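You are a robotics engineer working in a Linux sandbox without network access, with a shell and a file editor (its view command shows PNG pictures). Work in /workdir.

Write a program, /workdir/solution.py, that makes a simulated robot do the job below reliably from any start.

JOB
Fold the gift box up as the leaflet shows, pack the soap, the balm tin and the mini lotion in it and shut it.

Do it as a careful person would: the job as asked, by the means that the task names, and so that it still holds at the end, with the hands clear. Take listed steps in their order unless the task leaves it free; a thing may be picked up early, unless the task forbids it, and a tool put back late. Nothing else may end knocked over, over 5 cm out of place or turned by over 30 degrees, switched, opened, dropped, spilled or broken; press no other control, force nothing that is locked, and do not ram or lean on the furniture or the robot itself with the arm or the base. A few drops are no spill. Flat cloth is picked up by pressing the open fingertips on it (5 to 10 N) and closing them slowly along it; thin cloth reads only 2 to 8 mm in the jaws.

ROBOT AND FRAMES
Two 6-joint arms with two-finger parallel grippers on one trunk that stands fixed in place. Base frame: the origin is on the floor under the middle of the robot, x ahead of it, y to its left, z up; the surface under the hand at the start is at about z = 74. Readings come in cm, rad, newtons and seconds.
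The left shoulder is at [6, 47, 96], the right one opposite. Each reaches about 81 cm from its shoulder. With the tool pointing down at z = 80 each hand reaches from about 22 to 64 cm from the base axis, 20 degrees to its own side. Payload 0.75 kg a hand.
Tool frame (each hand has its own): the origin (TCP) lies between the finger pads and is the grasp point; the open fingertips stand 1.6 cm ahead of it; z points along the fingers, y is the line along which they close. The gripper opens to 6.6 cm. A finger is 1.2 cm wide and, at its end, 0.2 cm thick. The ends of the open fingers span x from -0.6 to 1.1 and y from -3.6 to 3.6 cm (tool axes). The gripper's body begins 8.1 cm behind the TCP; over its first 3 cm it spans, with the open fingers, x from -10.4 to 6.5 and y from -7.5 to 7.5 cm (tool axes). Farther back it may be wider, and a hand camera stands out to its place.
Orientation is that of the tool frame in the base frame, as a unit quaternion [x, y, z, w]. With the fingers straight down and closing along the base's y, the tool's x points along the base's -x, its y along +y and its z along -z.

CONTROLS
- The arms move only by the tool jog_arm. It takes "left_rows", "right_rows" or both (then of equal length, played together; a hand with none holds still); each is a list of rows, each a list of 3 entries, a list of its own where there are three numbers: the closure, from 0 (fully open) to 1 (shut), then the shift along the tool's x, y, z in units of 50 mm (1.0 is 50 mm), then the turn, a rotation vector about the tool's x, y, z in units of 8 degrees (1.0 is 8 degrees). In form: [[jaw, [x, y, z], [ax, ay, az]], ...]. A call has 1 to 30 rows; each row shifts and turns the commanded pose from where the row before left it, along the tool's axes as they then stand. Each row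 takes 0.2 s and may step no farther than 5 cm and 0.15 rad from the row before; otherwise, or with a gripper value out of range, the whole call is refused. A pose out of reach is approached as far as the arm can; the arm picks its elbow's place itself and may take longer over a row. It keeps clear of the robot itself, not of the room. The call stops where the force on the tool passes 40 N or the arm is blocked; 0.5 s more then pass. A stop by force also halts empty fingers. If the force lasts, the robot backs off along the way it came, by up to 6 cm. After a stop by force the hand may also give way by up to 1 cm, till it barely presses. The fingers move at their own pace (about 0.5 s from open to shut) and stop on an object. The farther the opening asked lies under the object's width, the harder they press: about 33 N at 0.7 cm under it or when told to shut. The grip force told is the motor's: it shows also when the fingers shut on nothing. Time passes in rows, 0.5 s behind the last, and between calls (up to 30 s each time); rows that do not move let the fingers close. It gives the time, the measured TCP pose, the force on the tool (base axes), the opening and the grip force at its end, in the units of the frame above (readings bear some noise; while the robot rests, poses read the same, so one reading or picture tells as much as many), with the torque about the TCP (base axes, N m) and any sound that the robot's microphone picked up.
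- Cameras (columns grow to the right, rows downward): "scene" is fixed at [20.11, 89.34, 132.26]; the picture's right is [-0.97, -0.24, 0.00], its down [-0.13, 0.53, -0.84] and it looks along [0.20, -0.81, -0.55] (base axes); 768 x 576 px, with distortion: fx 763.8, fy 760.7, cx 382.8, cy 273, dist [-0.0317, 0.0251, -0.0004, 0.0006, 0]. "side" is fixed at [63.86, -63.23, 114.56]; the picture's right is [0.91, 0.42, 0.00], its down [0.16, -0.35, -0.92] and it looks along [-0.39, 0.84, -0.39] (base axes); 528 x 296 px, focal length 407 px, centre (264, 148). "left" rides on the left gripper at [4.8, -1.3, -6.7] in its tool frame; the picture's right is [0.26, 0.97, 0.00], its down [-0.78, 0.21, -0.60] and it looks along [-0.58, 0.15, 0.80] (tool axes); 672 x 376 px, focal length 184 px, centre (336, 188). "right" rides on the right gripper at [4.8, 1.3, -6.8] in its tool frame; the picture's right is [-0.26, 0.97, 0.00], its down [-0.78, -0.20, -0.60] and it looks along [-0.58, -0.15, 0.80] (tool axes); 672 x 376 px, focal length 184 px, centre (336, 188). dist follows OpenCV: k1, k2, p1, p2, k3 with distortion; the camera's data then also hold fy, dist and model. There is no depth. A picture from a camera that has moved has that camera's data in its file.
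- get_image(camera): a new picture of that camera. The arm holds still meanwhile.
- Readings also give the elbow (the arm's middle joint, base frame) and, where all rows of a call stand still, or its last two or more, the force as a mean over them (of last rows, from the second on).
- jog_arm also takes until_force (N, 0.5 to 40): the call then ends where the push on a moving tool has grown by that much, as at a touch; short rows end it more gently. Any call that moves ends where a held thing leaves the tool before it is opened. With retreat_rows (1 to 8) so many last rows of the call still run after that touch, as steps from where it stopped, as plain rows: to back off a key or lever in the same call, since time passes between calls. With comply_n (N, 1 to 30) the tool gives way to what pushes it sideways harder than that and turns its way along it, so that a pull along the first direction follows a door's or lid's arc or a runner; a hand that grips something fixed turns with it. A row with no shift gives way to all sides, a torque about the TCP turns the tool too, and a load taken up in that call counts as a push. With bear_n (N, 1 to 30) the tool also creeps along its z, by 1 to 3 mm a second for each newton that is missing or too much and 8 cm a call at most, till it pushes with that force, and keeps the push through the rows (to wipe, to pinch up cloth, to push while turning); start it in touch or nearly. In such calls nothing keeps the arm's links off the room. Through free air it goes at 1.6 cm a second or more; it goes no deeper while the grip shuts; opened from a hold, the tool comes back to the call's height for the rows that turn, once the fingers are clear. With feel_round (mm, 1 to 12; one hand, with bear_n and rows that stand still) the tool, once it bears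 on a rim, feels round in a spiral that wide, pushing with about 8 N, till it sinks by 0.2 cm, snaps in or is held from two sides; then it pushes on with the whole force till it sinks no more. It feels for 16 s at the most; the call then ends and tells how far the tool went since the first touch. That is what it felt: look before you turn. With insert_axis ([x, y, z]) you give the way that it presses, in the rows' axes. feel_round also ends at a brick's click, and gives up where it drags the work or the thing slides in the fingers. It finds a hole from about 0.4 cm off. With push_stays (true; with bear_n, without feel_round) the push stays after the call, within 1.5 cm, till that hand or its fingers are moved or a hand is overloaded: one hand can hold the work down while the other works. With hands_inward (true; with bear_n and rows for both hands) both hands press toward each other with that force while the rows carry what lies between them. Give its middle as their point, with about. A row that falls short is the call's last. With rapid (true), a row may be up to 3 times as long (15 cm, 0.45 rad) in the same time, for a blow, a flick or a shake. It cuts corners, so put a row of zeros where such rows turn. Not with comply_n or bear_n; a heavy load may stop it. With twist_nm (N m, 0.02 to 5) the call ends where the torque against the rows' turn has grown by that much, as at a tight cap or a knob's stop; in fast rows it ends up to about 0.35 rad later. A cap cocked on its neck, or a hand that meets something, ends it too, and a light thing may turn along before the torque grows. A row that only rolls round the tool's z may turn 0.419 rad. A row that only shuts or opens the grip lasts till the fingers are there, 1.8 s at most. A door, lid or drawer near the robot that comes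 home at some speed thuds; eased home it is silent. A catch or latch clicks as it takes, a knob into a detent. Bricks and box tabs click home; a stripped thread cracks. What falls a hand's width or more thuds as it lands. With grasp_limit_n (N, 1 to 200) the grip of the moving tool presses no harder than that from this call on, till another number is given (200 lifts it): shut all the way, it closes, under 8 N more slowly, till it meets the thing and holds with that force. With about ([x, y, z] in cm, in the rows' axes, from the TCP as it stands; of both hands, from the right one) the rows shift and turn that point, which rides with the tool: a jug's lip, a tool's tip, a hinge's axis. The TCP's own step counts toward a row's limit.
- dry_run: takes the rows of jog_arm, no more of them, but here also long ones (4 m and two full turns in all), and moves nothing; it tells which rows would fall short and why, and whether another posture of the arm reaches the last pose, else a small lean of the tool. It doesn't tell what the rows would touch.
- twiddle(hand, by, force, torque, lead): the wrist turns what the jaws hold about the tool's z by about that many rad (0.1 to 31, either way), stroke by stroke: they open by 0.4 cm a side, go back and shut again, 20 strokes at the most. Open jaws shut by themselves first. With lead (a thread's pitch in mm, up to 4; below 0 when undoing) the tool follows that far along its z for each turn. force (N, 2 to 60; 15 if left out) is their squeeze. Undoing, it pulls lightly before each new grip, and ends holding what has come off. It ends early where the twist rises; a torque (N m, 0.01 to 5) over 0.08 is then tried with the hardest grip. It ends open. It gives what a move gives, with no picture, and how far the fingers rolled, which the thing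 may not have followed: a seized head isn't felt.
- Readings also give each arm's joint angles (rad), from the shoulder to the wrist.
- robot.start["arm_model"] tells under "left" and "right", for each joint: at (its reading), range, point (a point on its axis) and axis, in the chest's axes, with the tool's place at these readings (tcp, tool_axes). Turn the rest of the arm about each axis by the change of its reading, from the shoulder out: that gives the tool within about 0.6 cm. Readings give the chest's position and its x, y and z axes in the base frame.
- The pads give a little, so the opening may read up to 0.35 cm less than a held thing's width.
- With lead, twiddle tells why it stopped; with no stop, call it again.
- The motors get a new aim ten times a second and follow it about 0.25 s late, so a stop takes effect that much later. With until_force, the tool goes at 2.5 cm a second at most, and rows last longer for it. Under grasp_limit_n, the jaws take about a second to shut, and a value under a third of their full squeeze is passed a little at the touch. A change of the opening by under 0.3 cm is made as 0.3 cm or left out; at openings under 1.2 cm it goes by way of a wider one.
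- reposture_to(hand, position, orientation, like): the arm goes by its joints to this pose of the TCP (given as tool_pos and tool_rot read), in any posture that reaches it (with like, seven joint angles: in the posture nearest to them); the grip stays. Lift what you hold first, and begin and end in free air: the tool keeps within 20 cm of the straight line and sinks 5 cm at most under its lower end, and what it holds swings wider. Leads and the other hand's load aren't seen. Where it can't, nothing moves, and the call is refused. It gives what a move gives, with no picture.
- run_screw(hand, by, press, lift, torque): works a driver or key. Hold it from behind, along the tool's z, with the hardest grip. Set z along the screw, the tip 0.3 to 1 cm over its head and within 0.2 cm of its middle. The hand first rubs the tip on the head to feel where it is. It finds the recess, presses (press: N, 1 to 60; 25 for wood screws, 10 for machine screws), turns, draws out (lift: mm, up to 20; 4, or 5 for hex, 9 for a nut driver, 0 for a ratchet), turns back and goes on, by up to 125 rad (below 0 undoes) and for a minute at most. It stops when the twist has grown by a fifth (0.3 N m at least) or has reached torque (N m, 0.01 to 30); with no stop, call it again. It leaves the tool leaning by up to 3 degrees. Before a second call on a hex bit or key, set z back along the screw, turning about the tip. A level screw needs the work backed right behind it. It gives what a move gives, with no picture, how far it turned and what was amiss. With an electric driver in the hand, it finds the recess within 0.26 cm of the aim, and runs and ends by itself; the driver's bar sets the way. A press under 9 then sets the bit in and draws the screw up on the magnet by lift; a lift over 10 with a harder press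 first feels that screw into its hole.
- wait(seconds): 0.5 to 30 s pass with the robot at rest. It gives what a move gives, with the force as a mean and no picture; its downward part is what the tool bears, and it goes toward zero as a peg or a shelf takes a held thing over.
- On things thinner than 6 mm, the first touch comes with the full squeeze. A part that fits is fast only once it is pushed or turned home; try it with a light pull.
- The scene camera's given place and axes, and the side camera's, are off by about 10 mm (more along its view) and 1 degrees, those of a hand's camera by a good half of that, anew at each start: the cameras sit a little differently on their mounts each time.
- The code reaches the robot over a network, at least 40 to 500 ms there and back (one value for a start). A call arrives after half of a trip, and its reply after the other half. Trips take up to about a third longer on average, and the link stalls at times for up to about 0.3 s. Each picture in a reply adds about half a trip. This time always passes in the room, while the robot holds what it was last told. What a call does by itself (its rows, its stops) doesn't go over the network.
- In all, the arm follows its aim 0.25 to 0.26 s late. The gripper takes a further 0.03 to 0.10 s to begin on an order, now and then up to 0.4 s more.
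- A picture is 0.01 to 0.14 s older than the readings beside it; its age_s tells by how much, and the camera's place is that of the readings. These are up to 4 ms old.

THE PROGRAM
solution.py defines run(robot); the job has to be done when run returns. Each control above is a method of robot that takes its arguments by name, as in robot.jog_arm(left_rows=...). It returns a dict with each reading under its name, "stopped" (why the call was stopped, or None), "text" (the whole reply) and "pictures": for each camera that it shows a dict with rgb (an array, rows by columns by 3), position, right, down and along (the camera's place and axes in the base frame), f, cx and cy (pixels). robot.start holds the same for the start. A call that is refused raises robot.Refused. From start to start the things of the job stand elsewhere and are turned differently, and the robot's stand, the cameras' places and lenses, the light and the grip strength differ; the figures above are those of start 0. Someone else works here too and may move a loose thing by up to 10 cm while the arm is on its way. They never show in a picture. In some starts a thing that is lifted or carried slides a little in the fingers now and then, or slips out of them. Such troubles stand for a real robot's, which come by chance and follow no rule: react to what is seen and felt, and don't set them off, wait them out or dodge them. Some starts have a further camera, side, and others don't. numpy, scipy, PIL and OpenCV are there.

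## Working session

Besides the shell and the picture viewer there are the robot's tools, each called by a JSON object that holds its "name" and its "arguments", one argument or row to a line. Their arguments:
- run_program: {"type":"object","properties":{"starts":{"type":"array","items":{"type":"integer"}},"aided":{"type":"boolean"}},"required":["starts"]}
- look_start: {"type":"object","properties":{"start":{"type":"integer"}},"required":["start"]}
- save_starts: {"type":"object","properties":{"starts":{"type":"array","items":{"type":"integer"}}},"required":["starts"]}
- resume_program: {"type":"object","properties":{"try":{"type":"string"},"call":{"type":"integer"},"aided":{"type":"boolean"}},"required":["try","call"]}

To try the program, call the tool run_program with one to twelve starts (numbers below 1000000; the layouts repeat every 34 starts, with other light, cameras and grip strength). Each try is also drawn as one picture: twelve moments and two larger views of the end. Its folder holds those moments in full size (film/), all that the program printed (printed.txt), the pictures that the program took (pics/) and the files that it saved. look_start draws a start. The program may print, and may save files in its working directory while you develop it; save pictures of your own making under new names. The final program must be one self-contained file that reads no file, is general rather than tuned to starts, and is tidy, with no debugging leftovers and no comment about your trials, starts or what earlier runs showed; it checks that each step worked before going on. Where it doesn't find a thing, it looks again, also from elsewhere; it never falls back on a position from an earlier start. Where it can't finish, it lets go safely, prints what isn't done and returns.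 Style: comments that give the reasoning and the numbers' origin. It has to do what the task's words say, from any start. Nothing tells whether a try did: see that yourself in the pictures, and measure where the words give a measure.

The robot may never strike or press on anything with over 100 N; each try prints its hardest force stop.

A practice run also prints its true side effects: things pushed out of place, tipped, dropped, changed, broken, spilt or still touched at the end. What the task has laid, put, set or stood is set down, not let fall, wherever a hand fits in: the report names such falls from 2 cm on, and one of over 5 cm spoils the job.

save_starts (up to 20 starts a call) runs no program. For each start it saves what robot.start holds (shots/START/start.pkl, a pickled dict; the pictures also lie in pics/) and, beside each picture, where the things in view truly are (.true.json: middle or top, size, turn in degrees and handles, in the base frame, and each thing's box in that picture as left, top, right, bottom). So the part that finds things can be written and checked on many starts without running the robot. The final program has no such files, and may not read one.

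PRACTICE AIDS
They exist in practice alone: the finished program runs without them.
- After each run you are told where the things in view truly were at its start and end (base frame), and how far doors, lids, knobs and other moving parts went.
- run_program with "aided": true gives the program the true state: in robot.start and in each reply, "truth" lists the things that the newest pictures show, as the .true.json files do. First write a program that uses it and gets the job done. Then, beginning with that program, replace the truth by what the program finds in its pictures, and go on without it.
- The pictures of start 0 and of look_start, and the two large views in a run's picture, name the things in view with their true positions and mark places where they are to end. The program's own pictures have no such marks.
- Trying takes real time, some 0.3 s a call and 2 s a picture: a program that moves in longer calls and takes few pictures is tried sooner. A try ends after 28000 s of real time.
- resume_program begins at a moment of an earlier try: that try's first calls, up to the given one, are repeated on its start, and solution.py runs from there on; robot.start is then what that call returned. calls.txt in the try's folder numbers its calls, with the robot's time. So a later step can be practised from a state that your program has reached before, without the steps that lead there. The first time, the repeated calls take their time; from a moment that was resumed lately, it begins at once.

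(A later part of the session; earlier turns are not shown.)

```bash
cd /workdir; cat dev/vis.py; cat dev/kin.py
```

```text
CARD=.27; TABLE=74.
def mirrored(p): return p+[(-x,y) for x,y in p[::-1]]
PANELS={'base':(None,None,None,mirrored([(8.65,-6.9),(8.65,6.9)]))}
for _n,_g in(('far',1),('near',-1)):
    _m=lambda p:[(_g*x,y) for x,y in p]
    PANELS[_n+' side']=('base',(_g*8.65,0),(0,-_g),_m([(8.65,-6.57),(13.41,-6.57),(13.41,6.57),(8.65,6.57)]))
    PANELS[_n+' front ear']=(_n+' side',(0,-6.57),(-1,0),_m([(8.88,-6.57),(13.2,-6.57),(13.2,-10.7),(12.25,-12.45),(8.88,-12.45)]))
    PANELS[_n+' back ear']=(_n+' side',(0,6.57),(1,0),_m([(8.88,6.57),(13.2,6.57),(13.2,10.2),(12.2,12.05),(8.88,12.05)]))
PANELS['front wall']=('base',(0,-6.9),(-1,0),mirrored([(8.6,-6.9),(8.6,-11.72)]))
PANELS['wall top']=('front wall',(0,-11.72),(-1,0),mirrored([(8.4,-11.72),(8.4,-12.4)]))
PANELS['inner wall']=('wall top',(0,-12.4),(-1,0),mirrored([(8.35,-12.4),(8.05,-16.9)]))
PANELS['back wall']=('base',(0,6.9),(1,0),mirrored([(8.5,6.9),(8.5,11.71)]))
PANELS['lid']=('back wall',(0,11.71),(1,0),mirrored([(8.2,11.71),(8.2,24.5)]))
for _n,_g in(('far',1),('near',-1)):
    PANELS[_n+' wing']=('lid',(_g*8.17,0),(0,-_g),[(_g*x,y) for x,y in[(8.17,12.36),(9.3,12.7),(10.2,13.55),(11.17,14.88),(12.1,16.7),(12.1,22.27),(8.17,23.65)]])
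PANELS['flap']=('lid',(0,24.5),(1,0),mirrored([(7.66,24.5),(6.46,28.34)]))
def project(cam,P):
    d=(P-cam['p'])@cam['R']; z=np.maximum(d[...,2],.3); x,y=d[...,0]/z,d[...,1]/z
    if 'dist' in cam:
        k1,k2,p1,p2,k3=cam['dist']; r=np.minimum(x*x+y*y,1); g=1+k1*r+k2*r*r+k3*r**3
        x,y=x*g+2*p1*x*y+p2*(r+2*x*x),y*g+p1*(r+2*y*y)+2*p2*x*y
    return np.stack([cam['cx']+cam['f']*x,cam['cy']+cam.get('fy',cam['f'])*y],-1)
def camera(pic):
    cam=dict(pic); cam['p']=V(*pic['position']); u,_,v=np.linalg.svd(np.column_stack([pic['right'],pic['down'],pic['along']])); cam['R']=u@v
    return cam
HINGES=[n for n in PANELS if n!='base']
def chain(n): return [] if n=='base' else chain(PANELS[n][0])+[n]
def _rim():
    rows=[]
    for k,(n,(_,_,_,poly)) in enumerate(PANELS.items()):
        poly=np.array(poly,float); mid=poly.mean(0)
        for a,b in zip(poly,np.roll(poly,-1,0)):
            L=np.linalg.norm(b-a); t=(b-a)/L; out=V(t[1],-t[0]); out*=np.sign(out@(a-mid))
            m=int(L/.45)
            rows+=[[k,*(a+(b-a)*(i+.5)/m),0,*t,0,*out,0] for i in range(m)]
    rows=np.array(rows); return rows[:,0].astype(int),rows[:,1:4],rows[:,4:7],rows[:,7:10]
OWNER,RIM,ALONG,OUT=_rim()
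MOVES=np.array([[h in chain(n) for h in HINGES] for n in PANELS])
def unfold(c,B,angles):
    """each panel's rotation and shift from the flat blank's mid-plane into the base frame"""
    T={'base':(B,c+B[:,2]*CARD/2)}
    for n,a in zip(HINGES,angles):
        parent,o,axis,_=PANELS[n]; R,t=T[parent]; o=V(*o,0); Q=rot(V(*axis,0),a); T[n]=(R@Q,t+R@(o-Q@o))
    return T
def solids(T):
    return [np.array([(x,y,z) for x,y in PANELS[n][3] for z in(-CARD/2,CARD/2)])@R.T+t for n,(R,t) in T.items()]
def prepare(cam):
    im=cam['rgb'].astype(np.float32); r,g,b=im[...,0],im[...,1],im[...,2]
    cam['chan']=np.dstack([r-g,(r-g)/(r+g+b+12),g]); return cam
def silhouette(cam,T):
    mask=np.zeros(cam['rgb'].shape[:2],np.uint8)
    for P in solids(T):
        if ((P-cam['p'])@cam['R'][:,2]).min()<1:
            hull=P[::2]; dense=np.concatenate([np.linspace(a,b,12) for a,b in zip(hull,np.roll(hull,-1,0))]); P=dense[(dense-cam['p'])@cam['R'][:,2]>1]
            if len(P)<3: continue
        cv2.fillConvexPoly(mask,cv2.convexHull((project(cam,P).clip(-8e3,8e3)*4).astype(np.int32)),1,shift=2)
    return mask
def edges(cam,T,reach):
    Rs=np.array([R for R,_ in T.values()])[OWNER]; ts=np.array([t for _,t in T.values()])[OWNER]
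    turn=lambda v:np.einsum('nij,nj->ni',Rs,v)
    P=turn(RIM)+ts; uv=project(cam,P); t=project(cam,P+.05*turn(ALONG))-uv
    n=t[:,::-1]*V(1,-1); n/=np.linalg.norm(n,axis=1,keepdims=True)+1e-9
    n*=np.sign(((project(cam,P+.05*turn(OUT))-uv)*n).sum(1))[:,None]
    face=Rs[:,:,2]*CARD/2; P=P+face*np.sign(((project(cam,P+face)-uv)*n).sum(1))[:,None]; uv=project(cam,P)
    mask=silhouette(cam,T); H,W=mask.shape
    ok=((P-cam['p'])@cam['R'][:,2]>3)&(uv.min(1)>4)&(uv[:,0]<W-5)&(uv[:,1]<H-5)
    for d in(2.2,4,max(4,reach*.6)):
        q=np.rint(uv+n*d).astype(int); ok&=mask[q[:,1].clip(0,H-1),q[:,0].clip(0,W-1)]==0
    i=np.flatnonzero(ok)
    if not len(i): return i,P[i],uv[i],n[i],np.zeros(0),np.zeros(0,bool)
    P,uv,n=P[i],uv[i],n[i]; s=np.arange(-reach-3,reach+3.1)
    q=(uv[:,None]+s[None,:,None]*n[:,None]).astype(np.float32); prof=cv2.remap(cam['chan'],q[...,0],q[...,1],cv2.INTER_LINEAR,borderMode=cv2.BORDER_REPLICATE)
    lin,red,green=prof[...,0],prof[...,1],prof[...,2]
    good=(red[:,:-6]>.2)&(red[:,6:]<.12)&(green[:,6:]>45)&(red[:,5:-1]<.14)
    drop=(lin[:,2:-4]-lin[:,4:-2])*good*np.exp(-.5*(s[3:-3]/reach)**2)
    k=drop.argmax(1); r=np.arange(len(i)); found=drop[r,k]>6
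    win=lin[r[:,None],k[:,None]+np.arange(7)]; fall=np.maximum(win[:,:-1]-win[:,1:],0)
    off=s[k+3]+(fall*np.arange(-2.5,3)).sum(1)/(fall.sum(1)+1e-6)
    return i,P,uv,n,off,found
def slopes(cam,P,n):
    """pixels along n per cm of each point's motion"""
    uv=project(cam,P); return np.stack([((project(cam,P+.01*e)-uv)*n).sum(1)/.01 for e in np.eye(3)],1)
def turn(w): return Rot.from_rotvec(w).as_matrix()
class World:
    """state: per arm 6 joint offsets, 3 shift, 6 mount; scene camera 6; box 6; hinges 14; the picture's own 6"""
    AT={'left':0,'right':15,'scene':30}; BOX=36; FOLD=42; OWN=56
    def __init__(s,start):
        arm=np.r_[np.radians([1.5,1.2,1.5,3.5,2,2.5]),.25,.25,.4,[.45]*3,[.009]*3]
        s.x=np.zeros(62); s.x[s.BOX+2]=TABLE
        s.P=np.diag(np.r_[arm,arm,[1.2]*3,[.015]*3,3,3,.02,.001,.001,.1,[.1]*14,[1]*6]**2); s.mount={}; s.tuning=True
        for h in{'left','right'}&set(start.get('pictures',())):
            cam=camera(start['pictures'][h]); p,R=fk(h,joints(h,start)); s.mount[h]=((cam['p']-p)@R,R.T@cam['R'])
    @property
    def c(s): return s.x[s.BOX:s.BOX+3].copy()
    @property
    def yaw(s): return math.degrees(s.x[s.BOX+5])
    def angle(s,n): return s.x[s.FOLD+HINGES.index(n)]
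    def expect(s,i,value,spread):
        if value is not None: s.x[i]=value
        s.P[i,:]=0; s.P[:,i]=0; s.P[i,i]=spread**2
    def fold(s,n,value,spread): s.expect(s.FOLD+HINGES.index(n),value,spread)
    def moved(s,cm,deg,c=None,yaw=None):
        for k in(0,1): s.expect(s.BOX+k,None if c is None else c[k],cm)
        s.expect(s.BOX+5,None if yaw is None else math.radians(yaw),math.radians(deg))
    def frames(s,x=None):
        x=s.x if x is None else x; b=x[s.BOX:s.FOLD]
        return unfold(b[:3],turn(V(b[3],b[4],0))@Rz(b[5]),x[s.FOLD:s.OWN])
    def place(s,cam,x):
        """the camera where the state puts it, and how its place and turn depend on the state"""
        h=cam['name']; i=s.AT[h]; A=np.zeros((6,len(x))); A[:,s.OWN:]=np.eye(6)
        if h=='scene':
            p,R=cam['p0']+x[i:i+3],turn(x[i+3:i+6])@cam['R0']; A[:,i:i+6]=np.eye(6)
        else:
            t,Q,J=fk(h,cam['q']+x[i:i+6],True); m,M=s.mount[h]; r=Q@(m+x[i+9:i+12]); p,R=t+x[i+6:i+9]+r,Q@turn(x[i+12:i+15])@M
            J[:3]+=np.cross(J[3:].T,r).T; A[:,i:i+6]=J; A[:3,i+6:i+9]=np.eye(3); A[:3,i+9:i+12]=Q; A[3:,i+12:i+15]=Q
        return dict(cam,p=p+x[s.OWN:s.OWN+3],R=turn(x[s.OWN+3:])@R),A
    def view(s,name,reply):
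        cam=prepare(camera(reply['pictures'][name])); cam.update(name=name,p0=cam['p'],R0=cam['R'])
        if name!='scene': m,M=s.mount[name]; R=cam['R']@M.T; cam['q']=ik(name,cam['p']-R@m,R)
        s.x[s.OWN:]=0
        return s.place(cam,s.x)[0]
    def fit(s,cam,reaches=(14,9,6,4,3,2)):
        own=V(.07,.07,.07,.002,.002,.002)*(.3 if cam['name']=='scene' else 1)
        for k in range(6): s.expect(s.OWN+k,0,own[k])
        free=np.arange(0 if s.tuning else s.BOX,len(s.x)); x=s.x.copy(); W=np.linalg.inv(s.P[np.ix_(free,free)])
        for reach in reaches:
            cam,A=s.place(cam,x); T=s.frames(x); i,P,uv,n,off,ok=edges(cam,T,reach)
            if ok.sum()<20: return 0
            tried=len(i); i,P,n,off=i[ok],P[ok],n[ok],off[ok]; G=slopes(cam,P,n)
            J=-np.c_[G,np.cross(P-cam['p'],G)]@A; J[:,s.BOX:s.FOLD]=np.c_[G,np.cross(P-x[s.BOX:s.BOX+3],G)]
            for k,h in enumerate(HINGES):
                R,t=T[h]; _,o,axis,_=PANELS[h]
                J[:,s.FOLD+k]=MOVES[OWNER[i],k]*(np.cross(P-t-R@V(*o,0),G)@R@V(*axis,0))*math.pi/180
            J=J[:,free]; d=np.zeros(len(free)); noise=max(.5,reach/4)
            for _ in range(5):
                w=1/(1+((off-J@d)/noise/1.5)**2)/(2*noise)**2; H=J.T@(J*w[:,None])+W; d=np.linalg.solve(H,J.T@(w*off)-W@(x-s.x)[free])
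            x[free]+=d
        good=np.abs(off-J@d)<1; s.seen=np.bincount(OWNER[i[good]],minlength=len(PANELS)); s.share=good.sum()/len(good); s.tried=tried
        s.cam=s.place(cam,x)[0]
        if good.sum()<20 or s.share<.7: return 0
        s.x=x; s.P[np.ix_(free,free)]=np.linalg.inv(H)
        return good.sum()
    def misfit(s,cam,x):
        """red outside the card's outline plus table inside it, in pixels"""
        mask=silhouette(cam,s.frames(x))>0; red,green=cam['chan'][...,1],cam['chan'][...,2]
        return np.count_nonzero(np.where(mask,(red<.12)&(green>45),red>.2))
    def sweep(s,cam,name,angles):
        k=s.FOLD+HINGES.index(name); x=s.x.copy(); cost=[]
        for x[k] in angles: cost.append(s.misfit(cam,x)+abs(x[k]-s.x[k])*.5)
        s.x[k]=angles[int(np.argmin(cost))]
    def find_blank(s,cam):
        """the blank's outline, slid and turned over a map of the red on the table"""
        step=.5; xs,ys=np.arange(0,90,step),np.arange(-35,75,step); G=np.stack([*np.meshgrid(xs,ys),np.full((len(ys),len(xs)),TABLE+CARD)],-1)
        uv=project(cam,G).astype(np.float32); chan=cv2.remap(cam['chan'],uv[...,0],uv[...,1],cv2.INTER_LINEAR)
        vote=(chan[...,1]>.2).astype(np.float32)-((chan[...,1]<.12)&(chan[...,2]>45)); best=(0,)
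        for yaw in range(-180,180,3):
            shape=np.zeros((131,131),np.uint8)
            for *_,poly in PANELS.values(): cv2.fillConvexPoly(shape,np.rint((np.array(poly)@rz(yaw)[:2,:2].T/step+65)*8).astype(np.int32),1,shift=3)
            score=cv2.filter2D(vote,-1,2.*shape-cv2.dilate(shape,np.ones((7,7))),borderType=cv2.BORDER_CONSTANT)/shape.sum(); k=np.unravel_index(score.argmax(),score.shape)
            if score[k]>best[0]: best=(score[k],G[k],yaw)
        if best[0]<.4: return False
        s.moved(3,6,best[1],best[2]); return s.fit(cam,(30,20,12,8,5,3,2))>80
L1=math.hypot(30,6); A1=math.atan2(6,30); L2=30.0; L3=19.98
SH={'left':V(6,47,96),'right':V(6,-47,96)}
SG={'left':V(-1,1,1,-1,1,-1),'right':V(1,1,1,1,1,1)}
R0=np.array([[0,0,1],[0,1,0],[-1,0,0.]])
def Rx(a): c,s=math.cos(a),math.sin(a); return np.array([[1,0,0],[0,c,-s],[0,s,c]])
def Ry(a): c,s=math.cos(a),math.sin(a); return np.array([[c,0,s],[0,1,0],[-s,0,c]])
def Rz(a): c,s=math.cos(a),math.sin(a); return np.array([[c,-s,0],[s,c,0],[0,0,1]])
def fk(h,q,jac=False):
    A=Rz(q[0]); el=SH[h]+A@V(L1*math.sin(q[1]+A1),0,L1*math.cos(q[1]+A1))
    F=A@Ry(q[1]+q[2]-math.pi/2); w=el+L2*F[:,0]; G=F@Rx(q[3]); H=G@Ry(q[4]); R=H@Rx(q[5])@R0; p=w+L3*R[:,2]
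    if not jac: return p,R
    ax=[V(0,0,1),A[:,1],A[:,1],F[:,0],G[:,1],H[:,0]]; pt=[SH[h],SH[h],el,w,w,w]
    return p,R,np.array([np.r_[np.cross(a,p-o),a] for a,o in zip(ax,pt)]).T
def ik(h,p,R,like=None):
    w=p-L3*R[:,2]-SH[h]; r=math.hypot(w[0],w[1]); d=math.hypot(r,w[2])
    if d>L1+L2-1e-3: return None
    q0=math.atan2(w[1],w[0]); q1=math.atan2(r,w[2])-math.acos((L1*L1+d*d-L2*L2)/(2*L1*d))-A1
    q2=math.pi-math.acos((L1*L1+L2*L2-d*d)/(2*L1*L2))+A1
    M=(Rz(q0)@Ry(q1+q2-math.pi/2)).T@R@R0.T
    q4=math.acos(np.clip(M[0,0],-1,1)); q3=math.atan2(M[1,0],-M[2,0]); q5=math.atan2(M[0,1],M[0,2])
    q=V(q0,q1,q2,q3,q4,q5)
    if like is not None:
        wr=lambda a:(a+math.pi)%(2*math.pi)-math.pi
        alt=V(q0,q1,q2,wr(q3+math.pi),-q4,wr(q5+math.pi))
        if np.abs(alt-like).sum()<np.abs(q-like).sum(): q=alt
    return q
def joints(h,rd): return V(*rd[h+'_joint angles'])[[0,1,3,4,5,6]]*SG[h]
```

```bash
cd /workdir; cat runs/020_start33/log.txt | cut -c1-170; echo; cat runs/021_start33/log.txt | cut -c1-200; echo; cat runs/022_start33/log.txt | cut -c1-200 | head -40
```

```text
--- -7 36 8 6 0
#54 down l -13.86,0.04,-0.16 e -0.10,0.04,-0.01 F 1,0,0 | 0.1,0.0,0.3  
#55 butt l -13.31,0.34,-0.19 e 0.10,0.31,-0.03 F -6,1,5 | 0.1,0.0,0.3  
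#56 lift l -13.09,0.36,0.97 e 0.08,0.02,0.01 F -5,-1,-6 | 0.1,0.0,-0.7 ns=14 
#58 see left n75 0.97 ns=-3 | 0.1,-0.1,-0.6 
--- -7 36 12 6 0
#61 down l -13.66,-0.07,-0.14 e 0.10,-0.07,0.01 F -2,2,6 | 0.1,-0.1,-0.6  
#62 butt l -13.08,0.04,-0.17 e 0.33,0.11,-0.02 F -12,-1,5 | 0.1,-0.1,-0.6  
#63 lift l -12.35,0.41,1.05 e 0.58,0.37,0.06 F -8,1,-5 | 0.7,-0.4,-1.6 ns=16 
#65 see left n76 0.94  | 0.2,-0.2,-0.6 
--- -15 36 8 2 0
#68 down l -13.78,-0.01,-0.11 e -0.02,-0.01,0.04 F -5,4,10 | 0.2,-0.2,-0.6  
#69 butt l -13.14,0.00,-0.08 e 0.27,0.01,0.02 F -9,1,2 | 0.2,-0.2,-0.6  
#70 lift l -12.96,0.05,0.99 e 0.04,0.05,-0.08 F -8,-1,-5 | 0.2,-0.2,-0.6 ns=15 
#72 see left n85 0.99  | 0.2,-0.1,-0.1 ns=3
--- -15 36 8 6 0
#75 down l -13.54,0.23,-0.13 e 0.22,0.23,0.02 F -3,2,8 | 0.2,-0.1,-0.1 ns=3 
#76 butt l -13.47,0.21,-0.11 e -0.06,-0.02,0.03 F -8,-0,8 | 0.2,-0.1,-0.1 ns=3 
#77 lift l -12.96,0.45,1.01 e 0.37,0.24,-0.04 F -5,-1,-6 | 0.2,-0.1,-0.1 ns=17 
#79 see left n80 0.96  | 0.1,-0.1,0.3 ns=3
--- -15 20 8 6 0
#82 down l -14.05,0.18,-0.06 e -0.29,0.18,0.09 F -13,11,22 | 0.1,-0.1,0.3 ns=3 
#83 butt l -14.00,0.17,-0.10 e -0.59,-0.01,-0.04 F -12,3,4 | 0.1,-0.1,0.3 ns=3 
#84 lift l -13.03,0.38,1.29 e 0.82,0.21,0.23 F -2,-2,-5 | 0.2,-0.1,-0.7 ns=18 
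#86 see left n80 1.00  | 0.2,-0.1,-0.5 
--- -7 20 8 6 0
#89 down l -13.79,0.14,-0.11 e -0.03,0.14,0.04 F -5,5,13 | 0.2,-0.1,-0.5  
#90 butt l -13.26,0.23,-0.15 e 0.15,0.09,-0.03 F -10,0,6 | 0.2,-0.1,-0.5  
#91 lift l -13.01,0.30,0.91 e 0.11,0.07,-0.10 F -8,1,-5 | 0.2,-0.1,-0.5 ns=14 
#93 see left n69 0.97  | 0.1,-0.1,0.0 ns=4
--- -15 36 8 6 1
#96 down l -13.62,0.07,-0.08 e 0.14,0.07,0.07 F -5,3,8 | 0.1,-0.1,0.0 ns=4 
#97 butt l -13.16,0.10,-0.09 e 0.25,0.03,-0.01 F -7,-1,3 | 0.1,-0.1,0.0 ns=4 
#98 pre l -13.18,0.10,-0.10 e -0.02,0.00,-0.09 F -9,1,-3 | 0.1,-0.1,0.0 ns=4 
#99 lift l -12.75,0.14,1.12 e 0.27,0.05,0.05 F -6,-1,-5 | 0.2,-0.2,0.0 ns=18 
#101 see left n78 0.97  | 0.1,-0.0,-0.4 ns=5
--- -7 36 8 6 1
#104 down l -13.71,-0.03,-0.11 e 0.05,-0.03,0.04 F -3,-0,8 | 0.1,-0.0,-0.4 ns=5 
#105 butt l -13.73,-0.01,-0.17 e -0.32,0.02,-0.06 F -14,4,16 | 0.1,-0.0,-0.4 ns=5 
#106 pre l -13.15,0.13,-0.09 e 0.58,0.14,0.01 F -3,-1,-2 | 0.1,-0.0,-0.4 ns=5 
#107 lift l -13.00,0.12,0.98 e 0.59,0.13,-0.00 F -4,-1,-5 | 0.1,-0.0,-0.4 ns=18 
#109 see left n66 0.99  | 0.1,-0.2,-0.3 ns=5
--- -15 20 12 6 1
#112 down l -14.07,0.19,-0.11 e -0.31,0.19,0.04 F -13,11,22 | 0.1,-0.2,-0.3 ns=5 
#113 butt l -13.07,0.15,-0.08 e 0.34,-0.03,0.04 F -11,-0,5 | 0.1,-0.3,-0.3 ns=4 
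#114 pre l -12.68,0.33,0.01 e 0.39,0.18,0.01 F -10,3,0 | 0.5,-0.4,-1.3 ns=5 
#115 lift l -12.45,0.32,1.15 e 0.48,0.16,0.07 F -9,0,-3 | 0.5,-0.5,-1.3 ns=19 
#117 see left n95 0.99 ns=3 | 0.1,-0.2,-0.0 ns=6
--- -22 30 8 6 0
#120 down l -13.70,0.17,-0.09 e 0.06,0.17,0.06 F -9,5,14 | 0.1,-0.2,-0.0 ns=6 
#121 butt l -13.08,0.18,-0.07 e 0.33,0.01,0.02 F -8,-1,4 | 0.1,-0.2,-0.0 ns=5 
#122 lift l -12.86,0.19,1.21 e 0.08,0.01,0.12 F -8,0,-4 | 0.1,-0.2,-0.0 ns=20 
#124 see left n95 0.96 ns=5 | 0.1,-0.1,0.2 ns=6

cal [ 0.9 -0.3  0.1 -2.1 -0.4 -1.8] [-0.    0.05 -0.3   0.17  0.01 -0.7 ] [ 1.2  0.3 -0.6 -2.6 -1.3 -0.1] [-0.04 -0.03 -0.09  0.06  0.01 -0.68] [-0.24 -0.01  0.  ]
#41 press l -0.4,12.1,0.1 e -0.4,0.1,-0.2 F -3,2,14 r -6.2,-14.8,0.2 e -0.2,-0.3,-0.1 F -0,-4,12 | 0.0,0.0,0.3  
#42 drag l -0.1,11.8,0.1 e -0.1,-0.2,-0.2 F 2,-2,-1 r -6.4,-14.6,0.4 e -0.4,-0.1,0.2 F -4,-7,11 | 1.1,-1.1,-6.0  
#43 off l 0.1,12.0,10.1 e 0.1,-0.0,0.1 F 0,1,-2 r -6.0,-14.7,2.0 e 0.0,-0.2,-0.2 F 2,4,-2 | 1.1,-1.1,-6.0  
#44 see left n145 0.95  | 0.1,-0.1,0.1 
#47 hold r -0.6,-6.1,0.2 e 0.4,-0.1,-0.1 F -1,-5,22 | 0.1,-0.1,0.1  
#48 see left n134 0.94  | 0.1,-0.1,0.1 
#53 butt l 13.5,-2.0,-0.1 e 0.1,0.2,0.0 F 13,-1,-1 | -0.0,-0.0,0.1  
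#54 lift l 12.5,-1.4,2.1 e -0.1,0.6,-0.6 F 12,-0,-2 | -0.5,0.2,2.1 fs=27 
#55 free l 14.6,-1.7,1.7 e 0.2,0.3,-0.1 F -4,1,1 | -0.5,0.2,2.1 fs=7 
#56 see left n123 0.95 fs=7 | -0.0,-0.1,-0.5 fs=7
#58 scoop l 10.5,1.6,3.7 e 0.5,0.6,0.3 F 7,-0,1 | -0.1,0.0,0.5 fs=66 
#59 over l 5.9,1.4,2.7 e 0.1,0.4,0.0 F 7,-0,4 w3.0 | -0.1,0.0,0.5 fs=136 
#60 rest l 10.2,0.8,8.8 e 0.0,0.3,-0.2 F 1,-0,-2 w3.0 | -0.1,0.0,0.5 fs=69 
#61 see left n153 0.93 fs=73 | -0.1,-0.0,-0.5 fs=69
#65 butt l -13.5,0.8,-0.2 e -0.1,0.1,-0.1 F -12,4,11 | -0.1,-0.0,-0.5 fs=69 
#66 lift l -11.5,0.8,2.9 e 1.2,0.1,0.4 F -0,-0,-1 | 0.1,-0.1,-0.5 fs=69 
#67 free l -14.3,0.9,1.3 e 0.2,0.1,-0.3 F 1,0,1 | 0.1,-0.1,-0.5 fs=69 
#71 butt l -13.2,1.1,-0.1 e 0.2,0.1,-0.0 F -7,1,3 | 0.1,-0.1,-0.5 fs=69 
#72 lift l -11.0,1.2,3.1 e 1.3,0.1,0.5 F -1,-1,-3 | 0.3,-0.1,-1.5 fs=69 
#73 free l -14.2,1.1,1.5 e -0.1,0.1,-0.2 F -1,-0,1 | 0.3,-0.1,-1.5 fs=69 
#77 butt l -13.0,1.3,-0.1 e 0.4,0.2,0.1 F -8,3,4 | 0.3,-0.1,-1.5 fs=69 
#78 lift l -10.9,1.7,3.1 e 1.2,0.4,0.5 F -0,-1,-1 | 0.5,-0.2,-2.5 fs=69 
#79 free l -13.9,1.5,1.7 e 0.0,0.2,0.0 F 1,1,1 | 0.5,-0.2,-2.5 fs=69 
#83 butt l -12.7,1.2,-0.1 e 0.7,0.2,0.1 F -7,1,3 | 0.5,-0.2,-2.5 fs=68 
#84 lift l -10.6,1.5,3.1 e 1.2,0.3,0.4 F -1,-0,-0 | 0.7,-0.2,-3.5 fs=68 
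#85 free l -13.6,1.2,1.7 e 0.1,-0.0,-0.0 F -0,0,0 | 0.7,-0.2,-3.5 fs=68 
#89 butt l -12.5,1.5,-0.0 e 0.9,0.4,0.1 F -3,1,2 | 0.7,-0.2,-3.5 fs=68 
#90 lift l -10.4,1.9,3.2 e 1.2,0.4,0.5 F -0,0,-2 | 0.8,-0.3,-4.5 fs=68 
#91 free l -13.4,1.8,1.6 e -0.0,0.3,-0.1 F 1,-0,1 | 0.8,-0.3,-4.5 fs=68 
#92 see left n73 0.97 fs=73 | 0.1,-0.0,-0.6 fs=68
#94 scoop l -9.4,2.2,3.8 e 0.6,0.2,0.4 F -0,-0,-2 | 0.1,-0.0,-0.6 fs=68 
#95 over l -5.7,2.5,2.4 e 0.1,0.5,-0.2 F -2,-0,2 w3.0 | 0.1,-0.0,-0.6 fs=68 
#96 rest l -10.3,1.7,9.0 e -0.1,0.1,0.0 F -1,-1,-2 w3.0 | 0.1,-0.0,-0.6 fs=68 
#97 see left n75 1.00 fs=73 ns=72 | 0.2,0.0,-0.3 fs=68
#100 hold r 0.1,-14.2,0.2 e 0.1,-0.2,-0.0 F -3,-8,26 | 0.1,-0.5,0.7 fs=68 
#101 see left n73 0.97 fs=73 ns=72 | 0.2,0.0,0.3 fs=68
#104 ear80 l -5.4,7.7,2.8 e 0.3,-0.5,0.4 F 3,-1,-2 w6.0 | 0.2,0.0,0.3 fs=68 
#105 ear120 l -6.0,3.1,2.4 e -0.1,-0.3,-0.0 F -3,3,1 w6.0 | 0.2,0.0,0.3 fs=68 
#106 pinch l -8.7,2.9,2.8 e 0.3,-0.3,0.4 F -0,1,-3 w1.0 | 0.2,0.0,0.3 fs=68 
#107 rest l -8.6,8.6,8.8 e 0.0,-0.4,0.3 F -0,-0,-3 | 0.2,0.0,0.3 fs=68 
#108 see left n108 1.00 fs=73 ns=65 nbe=88 | 0.2,-0.1,0.4 fs=68
#111 ear80 l 5.4,8.0,2.4 e -0.3,-0.2,0.0 F -5,2,2 w6.0 | 0.2,-0.1,0.4 fbe=83 fs=74 
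#112 ear120 l 5.9,3.5,2.4 e -0.0,0.1,0.0 F -5,2,2 w6.0 | 0.2,-0.1,0.4 fbe=137 fs=69 
#113 pinch l 9.0,3.3,2.4 e 0.0,0.1,-0.0 F 3,-1,-1 w1.2 | 0.2,-0.1,0.4 T1 fbe=168 fs=75 
#114 rest l 8.5,9.3,8.1 e -0.1,0.3,-0.4 F 1,1,-2 | 0.2,0.0,0.4 fbe=89 fs=67 
#115 see left n108 1.00 fs=71 fbe=88 ns=65 nbe=88 | -0.0,-0.1,-0.1 fbe=89 fs=67
#118 ear80 l 6.0,-8.0,2.8 e 0.3,0.2,0.4 F -6,1,3 w6.0 | -0.2,-0.0,0.9 fbe=89 ffe=99 fs=89 
#119 ear120 l 6.5,-3.1,2.6 e 0.6,0.3,0.2 F 5,-2,-1 w6.0 | -0.2,-0.0,0.9 fbe=89 ffe=147 fs=68 
#120 pinch l 9.3,-3.1,2.7 e 0.3,0.1,0.3 F 0,0,2 w1.1 | -0.0,-0.1,-0.1 fbe=89 ffe=172 fs=74 ['stopped in row 6 (left hand): the held thing left the tool; the commanded pose is now the measured one']
#121 rest l 9.4,-9.0,10.0 e 0.8,-0.0,1.5 F 0,-1,-1 | -0.0,-0.0,-0.1 fbe=89 ffe=93 fs=63 
#122 see left n183 0.91 fs=65 ffe=89 fbe=90 ns=64 nbe=88 | -0.0,0.0,0.0 fbe=89 ffe=93 fs=63
#125 ear80 l -5.2,-7.7,2.5 e 0.5,0.5,0.1 F 1,-1,-3 w6.0 | -0.0,0.0,0.0 fbe=89 ffe=93 fs=63 
#126 ear120 l -5.9,-3.2,2.4 e 0.0,0.2,-0.0 F 2,-2,-2 w6.0 | -0.0,0.0,0.0 fbe=89 ffe=93 fs=63 
#127 pinch l -8.9,-3.1,2.5 e 0.1,0.1,0.1 F 1,-2,-2 w1.0 | -0.0,0.0,0.0 fbe=89 ffe=93 fs=63 
#128 rest l -8.6,-9.1,8.6 e -0.0,-0.1,0.1 F -1,1,-2 | -0.0,0.0,0.0 fbe=89 ffe=93 fs=63 
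#129 see left n151 0.89 fs=65 ffe=91 fbe=84 ns=33 nfe=88 nbe=88 | 0.2,0.0,-0.1 fbe=89 ffe=93 fs=63
#130 see scene n156 0.91 fs=65 ffe=88 fbe=84 ns=33 nfe=88 nbe=89 | 0.1,0.3,-0.1 fbe=89 ffe=93 fs=63

#65 butt l -14.0,-0.1,-0.1 e -0.6,0.0,0.0 F -14,5,12 | -0.1,-0.0,-0.5 fs=69 
#66 lift l -11.8,0.2,2.0 e 1.3,0.3,0.5 F -1,0,-3 | 0.0,-0.0,-0.5 fs=69 
#67 free l -14.5,-0.2,0.6 e 0.1,-0.1,0.1 F 2,-1,-3 | 0.0,-0.0,-0.5 fs=69 
#68 see left n54 0.89 fs=73 | 0.1,0.0,0.0 fs=69
#70 scoop l -9.6,1.3,3.7 e 0.4,0.3,0.3 F -1,-0,-1 | 0.1,0.0,0.0 fs=69 
#71 see left n86 0.96 fs=73 ns=-3 | 0.1,0.0,0.1 fs=69
#75 butt l -13.8,0.1,-0.2 e -0.4,-0.0,-0.0 F -13,8,16 | 0.1,0.0,0.1 fs=69 
#76 lift l -11.8,0.2,1.9 e 1.3,0.1,0.4 F -1,0,-3 | 0.2,0.0,0.1 fs=69 
#77 free l -14.6,-0.1,0.7 e -0.0,-0.2,0.2 F 1,-1,-2 | 0.2,0.0,0.1 fs=69 
#78 see left n47 0.96 fs=73 ns=5 | 0.1,0.0,0.3 fs=69
#80 scoop l -9.6,0.8,3.8 e 0.4,-0.2,0.4 F -1,-1,-2 | 0.1,0.0,0.3 fs=69 
#81 see left n87 0.96 fs=74 ns=-3 | 0.2,-0.0,0.3 fs=69
#85 butt l -13.1,-0.0,-0.0 e 0.3,-0.1,0.1 F -9,2,6 | 0.2,-0.0,0.3 fs=69 
#86 lift l -11.9,-0.0,2.1 e 1.2,0.0,0.5 F -1,-0,-2 | 0.2,-0.0,0.3 fs=69 
#87 free l -14.6,-0.4,0.8 e -0.0,-0.4,0.3 F 3,-1,-2 | 0.2,-0.0,0.3 fs=69 
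#88 see left n50 0.86 fs=74 | 0.1,0.1,0.4 fs=69
#90 scoop l -9.5,0.7,4.0 e 0.5,-0.3,0.5 F -1,-1,-3 | 0.1,0.1,0.4 fs=69 
#91 see left n86 0.98 fs=74 | 0.1,-0.0,0.4 fs=69
#95 butt l -13.2,0.2,-0.1 e 0.3,0.1,0.1 F -9,2,7 | 0.2,-0.0,-0.6 fs=69 
#96 lift l -11.6,0.5,2.1 e 1.5,0.4,0.5 F 0,-0,-3 | 0.4,-0.1,-0.6 fs=68 
#97 free l -14.2,0.2,0.9 e 0.3,0.0,0.4 F 2,-1,-2 | 0.4,-0.1,-0.6 fs=68 
#98 see left n61 0.95 fs=74 | 0.2,-0.0,0.3 fs=68
#100 scoop l -9.3,1.1,3.9 e 0.7,0.1,0.4 F 0,-0,-2 | 0.2,-0.0,0.3 fs=68 
#101 see left n89 0.97 fs=74 | 0.2,-0.0,0.3 fs=68
#102 over l -5.4,1.3,2.6 e 0.4,0.3,-0.1 F -2,0,2 w3.0 | 0.2,-0.0,0.3 fs=68 
#103 rest l -10.2,0.4,9.2 e 0.1,-0.2,0.2 F 1,-0,-2 w3.0 | 0.2,-0.0,0.3 fs=68 
#104 see left n63 1.00 fs=74 ns=69 | 0.2,-0.1,0.4 fs=68
#107 hold r -0.2,-14.1,0.3 e -0.2,-0.1,-0.0 F -4,-8,27 | 0.1,-0.8,0.4 fs=68 
#108 see left n67 0.96 fs=74 ns=69 | 0.2,-0.1,-0.1 fs=68
#111 ear80 l -5.4,7.8,2.8 e 0.3,-0.4,0.4 F 3,-0,-2 w6.0 | 0.2,-0.0,-0.1 fs=68 
#112 ear120 l -5.9,3.0,2.4 e -0.0,-0.4,0.0 F -2,1,1 w6.0 | 0.2,-0.0,-0.1 fs=68 
#113 pinch l -8.6,2.8,2.7 e 0.4,-0.4,0.3 F 1,-2,-3 w1.3 | 0.2,-0.0,-0.1 fs=68 
#114 rest l -8.3,8.8,8.6 e 0.3,-0.2,0.1 F -1,1,-2 | 0.2,-0.0,-0.1 fs=68 
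#115 see left n95 0.99 fs=73 ns=69 | 0.1,-0.0,-0.1 fs=68
#118 ear80 l 5.5,7.6,2.4 e -0.2,-0.6,-0.0 F -5,1,1 w6.0 | 0.1,-0.0,-0.1 fbe=89 fs=70 
#119 ear120 l 5.7,2.7,2.4 e -0.2,-0.7,-0.0 F -5,1,1 w6.0 | 0.1,-0.0,-0.1 fbe=137 fs=67 
#120 pinch l 8.8,2.4,2.4 e -0.2,-0.8,-0.0 F -0,-0,-2 w1.3 | 0.1,-0.0,-0.1 T1 fbe=168 fs=78 
#121 rest l 8.5,8.6,8.2 e -0.1,-0.4,-0.3 F 0,1,-3 | 0.1,-0.0,-0.1 fbe=88 fs=66 
#122 see left n105 0.95 fs=71 fbe=89 ns=70 | -0.0,-0.1,-0.1 fbe=88 fs=66
#125 ear80 l 5.5,-8.1,2.8 e -0.2,0.1,0.4 F -6,1,4 w6.0 | -0.6,0.1,1.9 fbe=88 ffe=90 fs=92 
```

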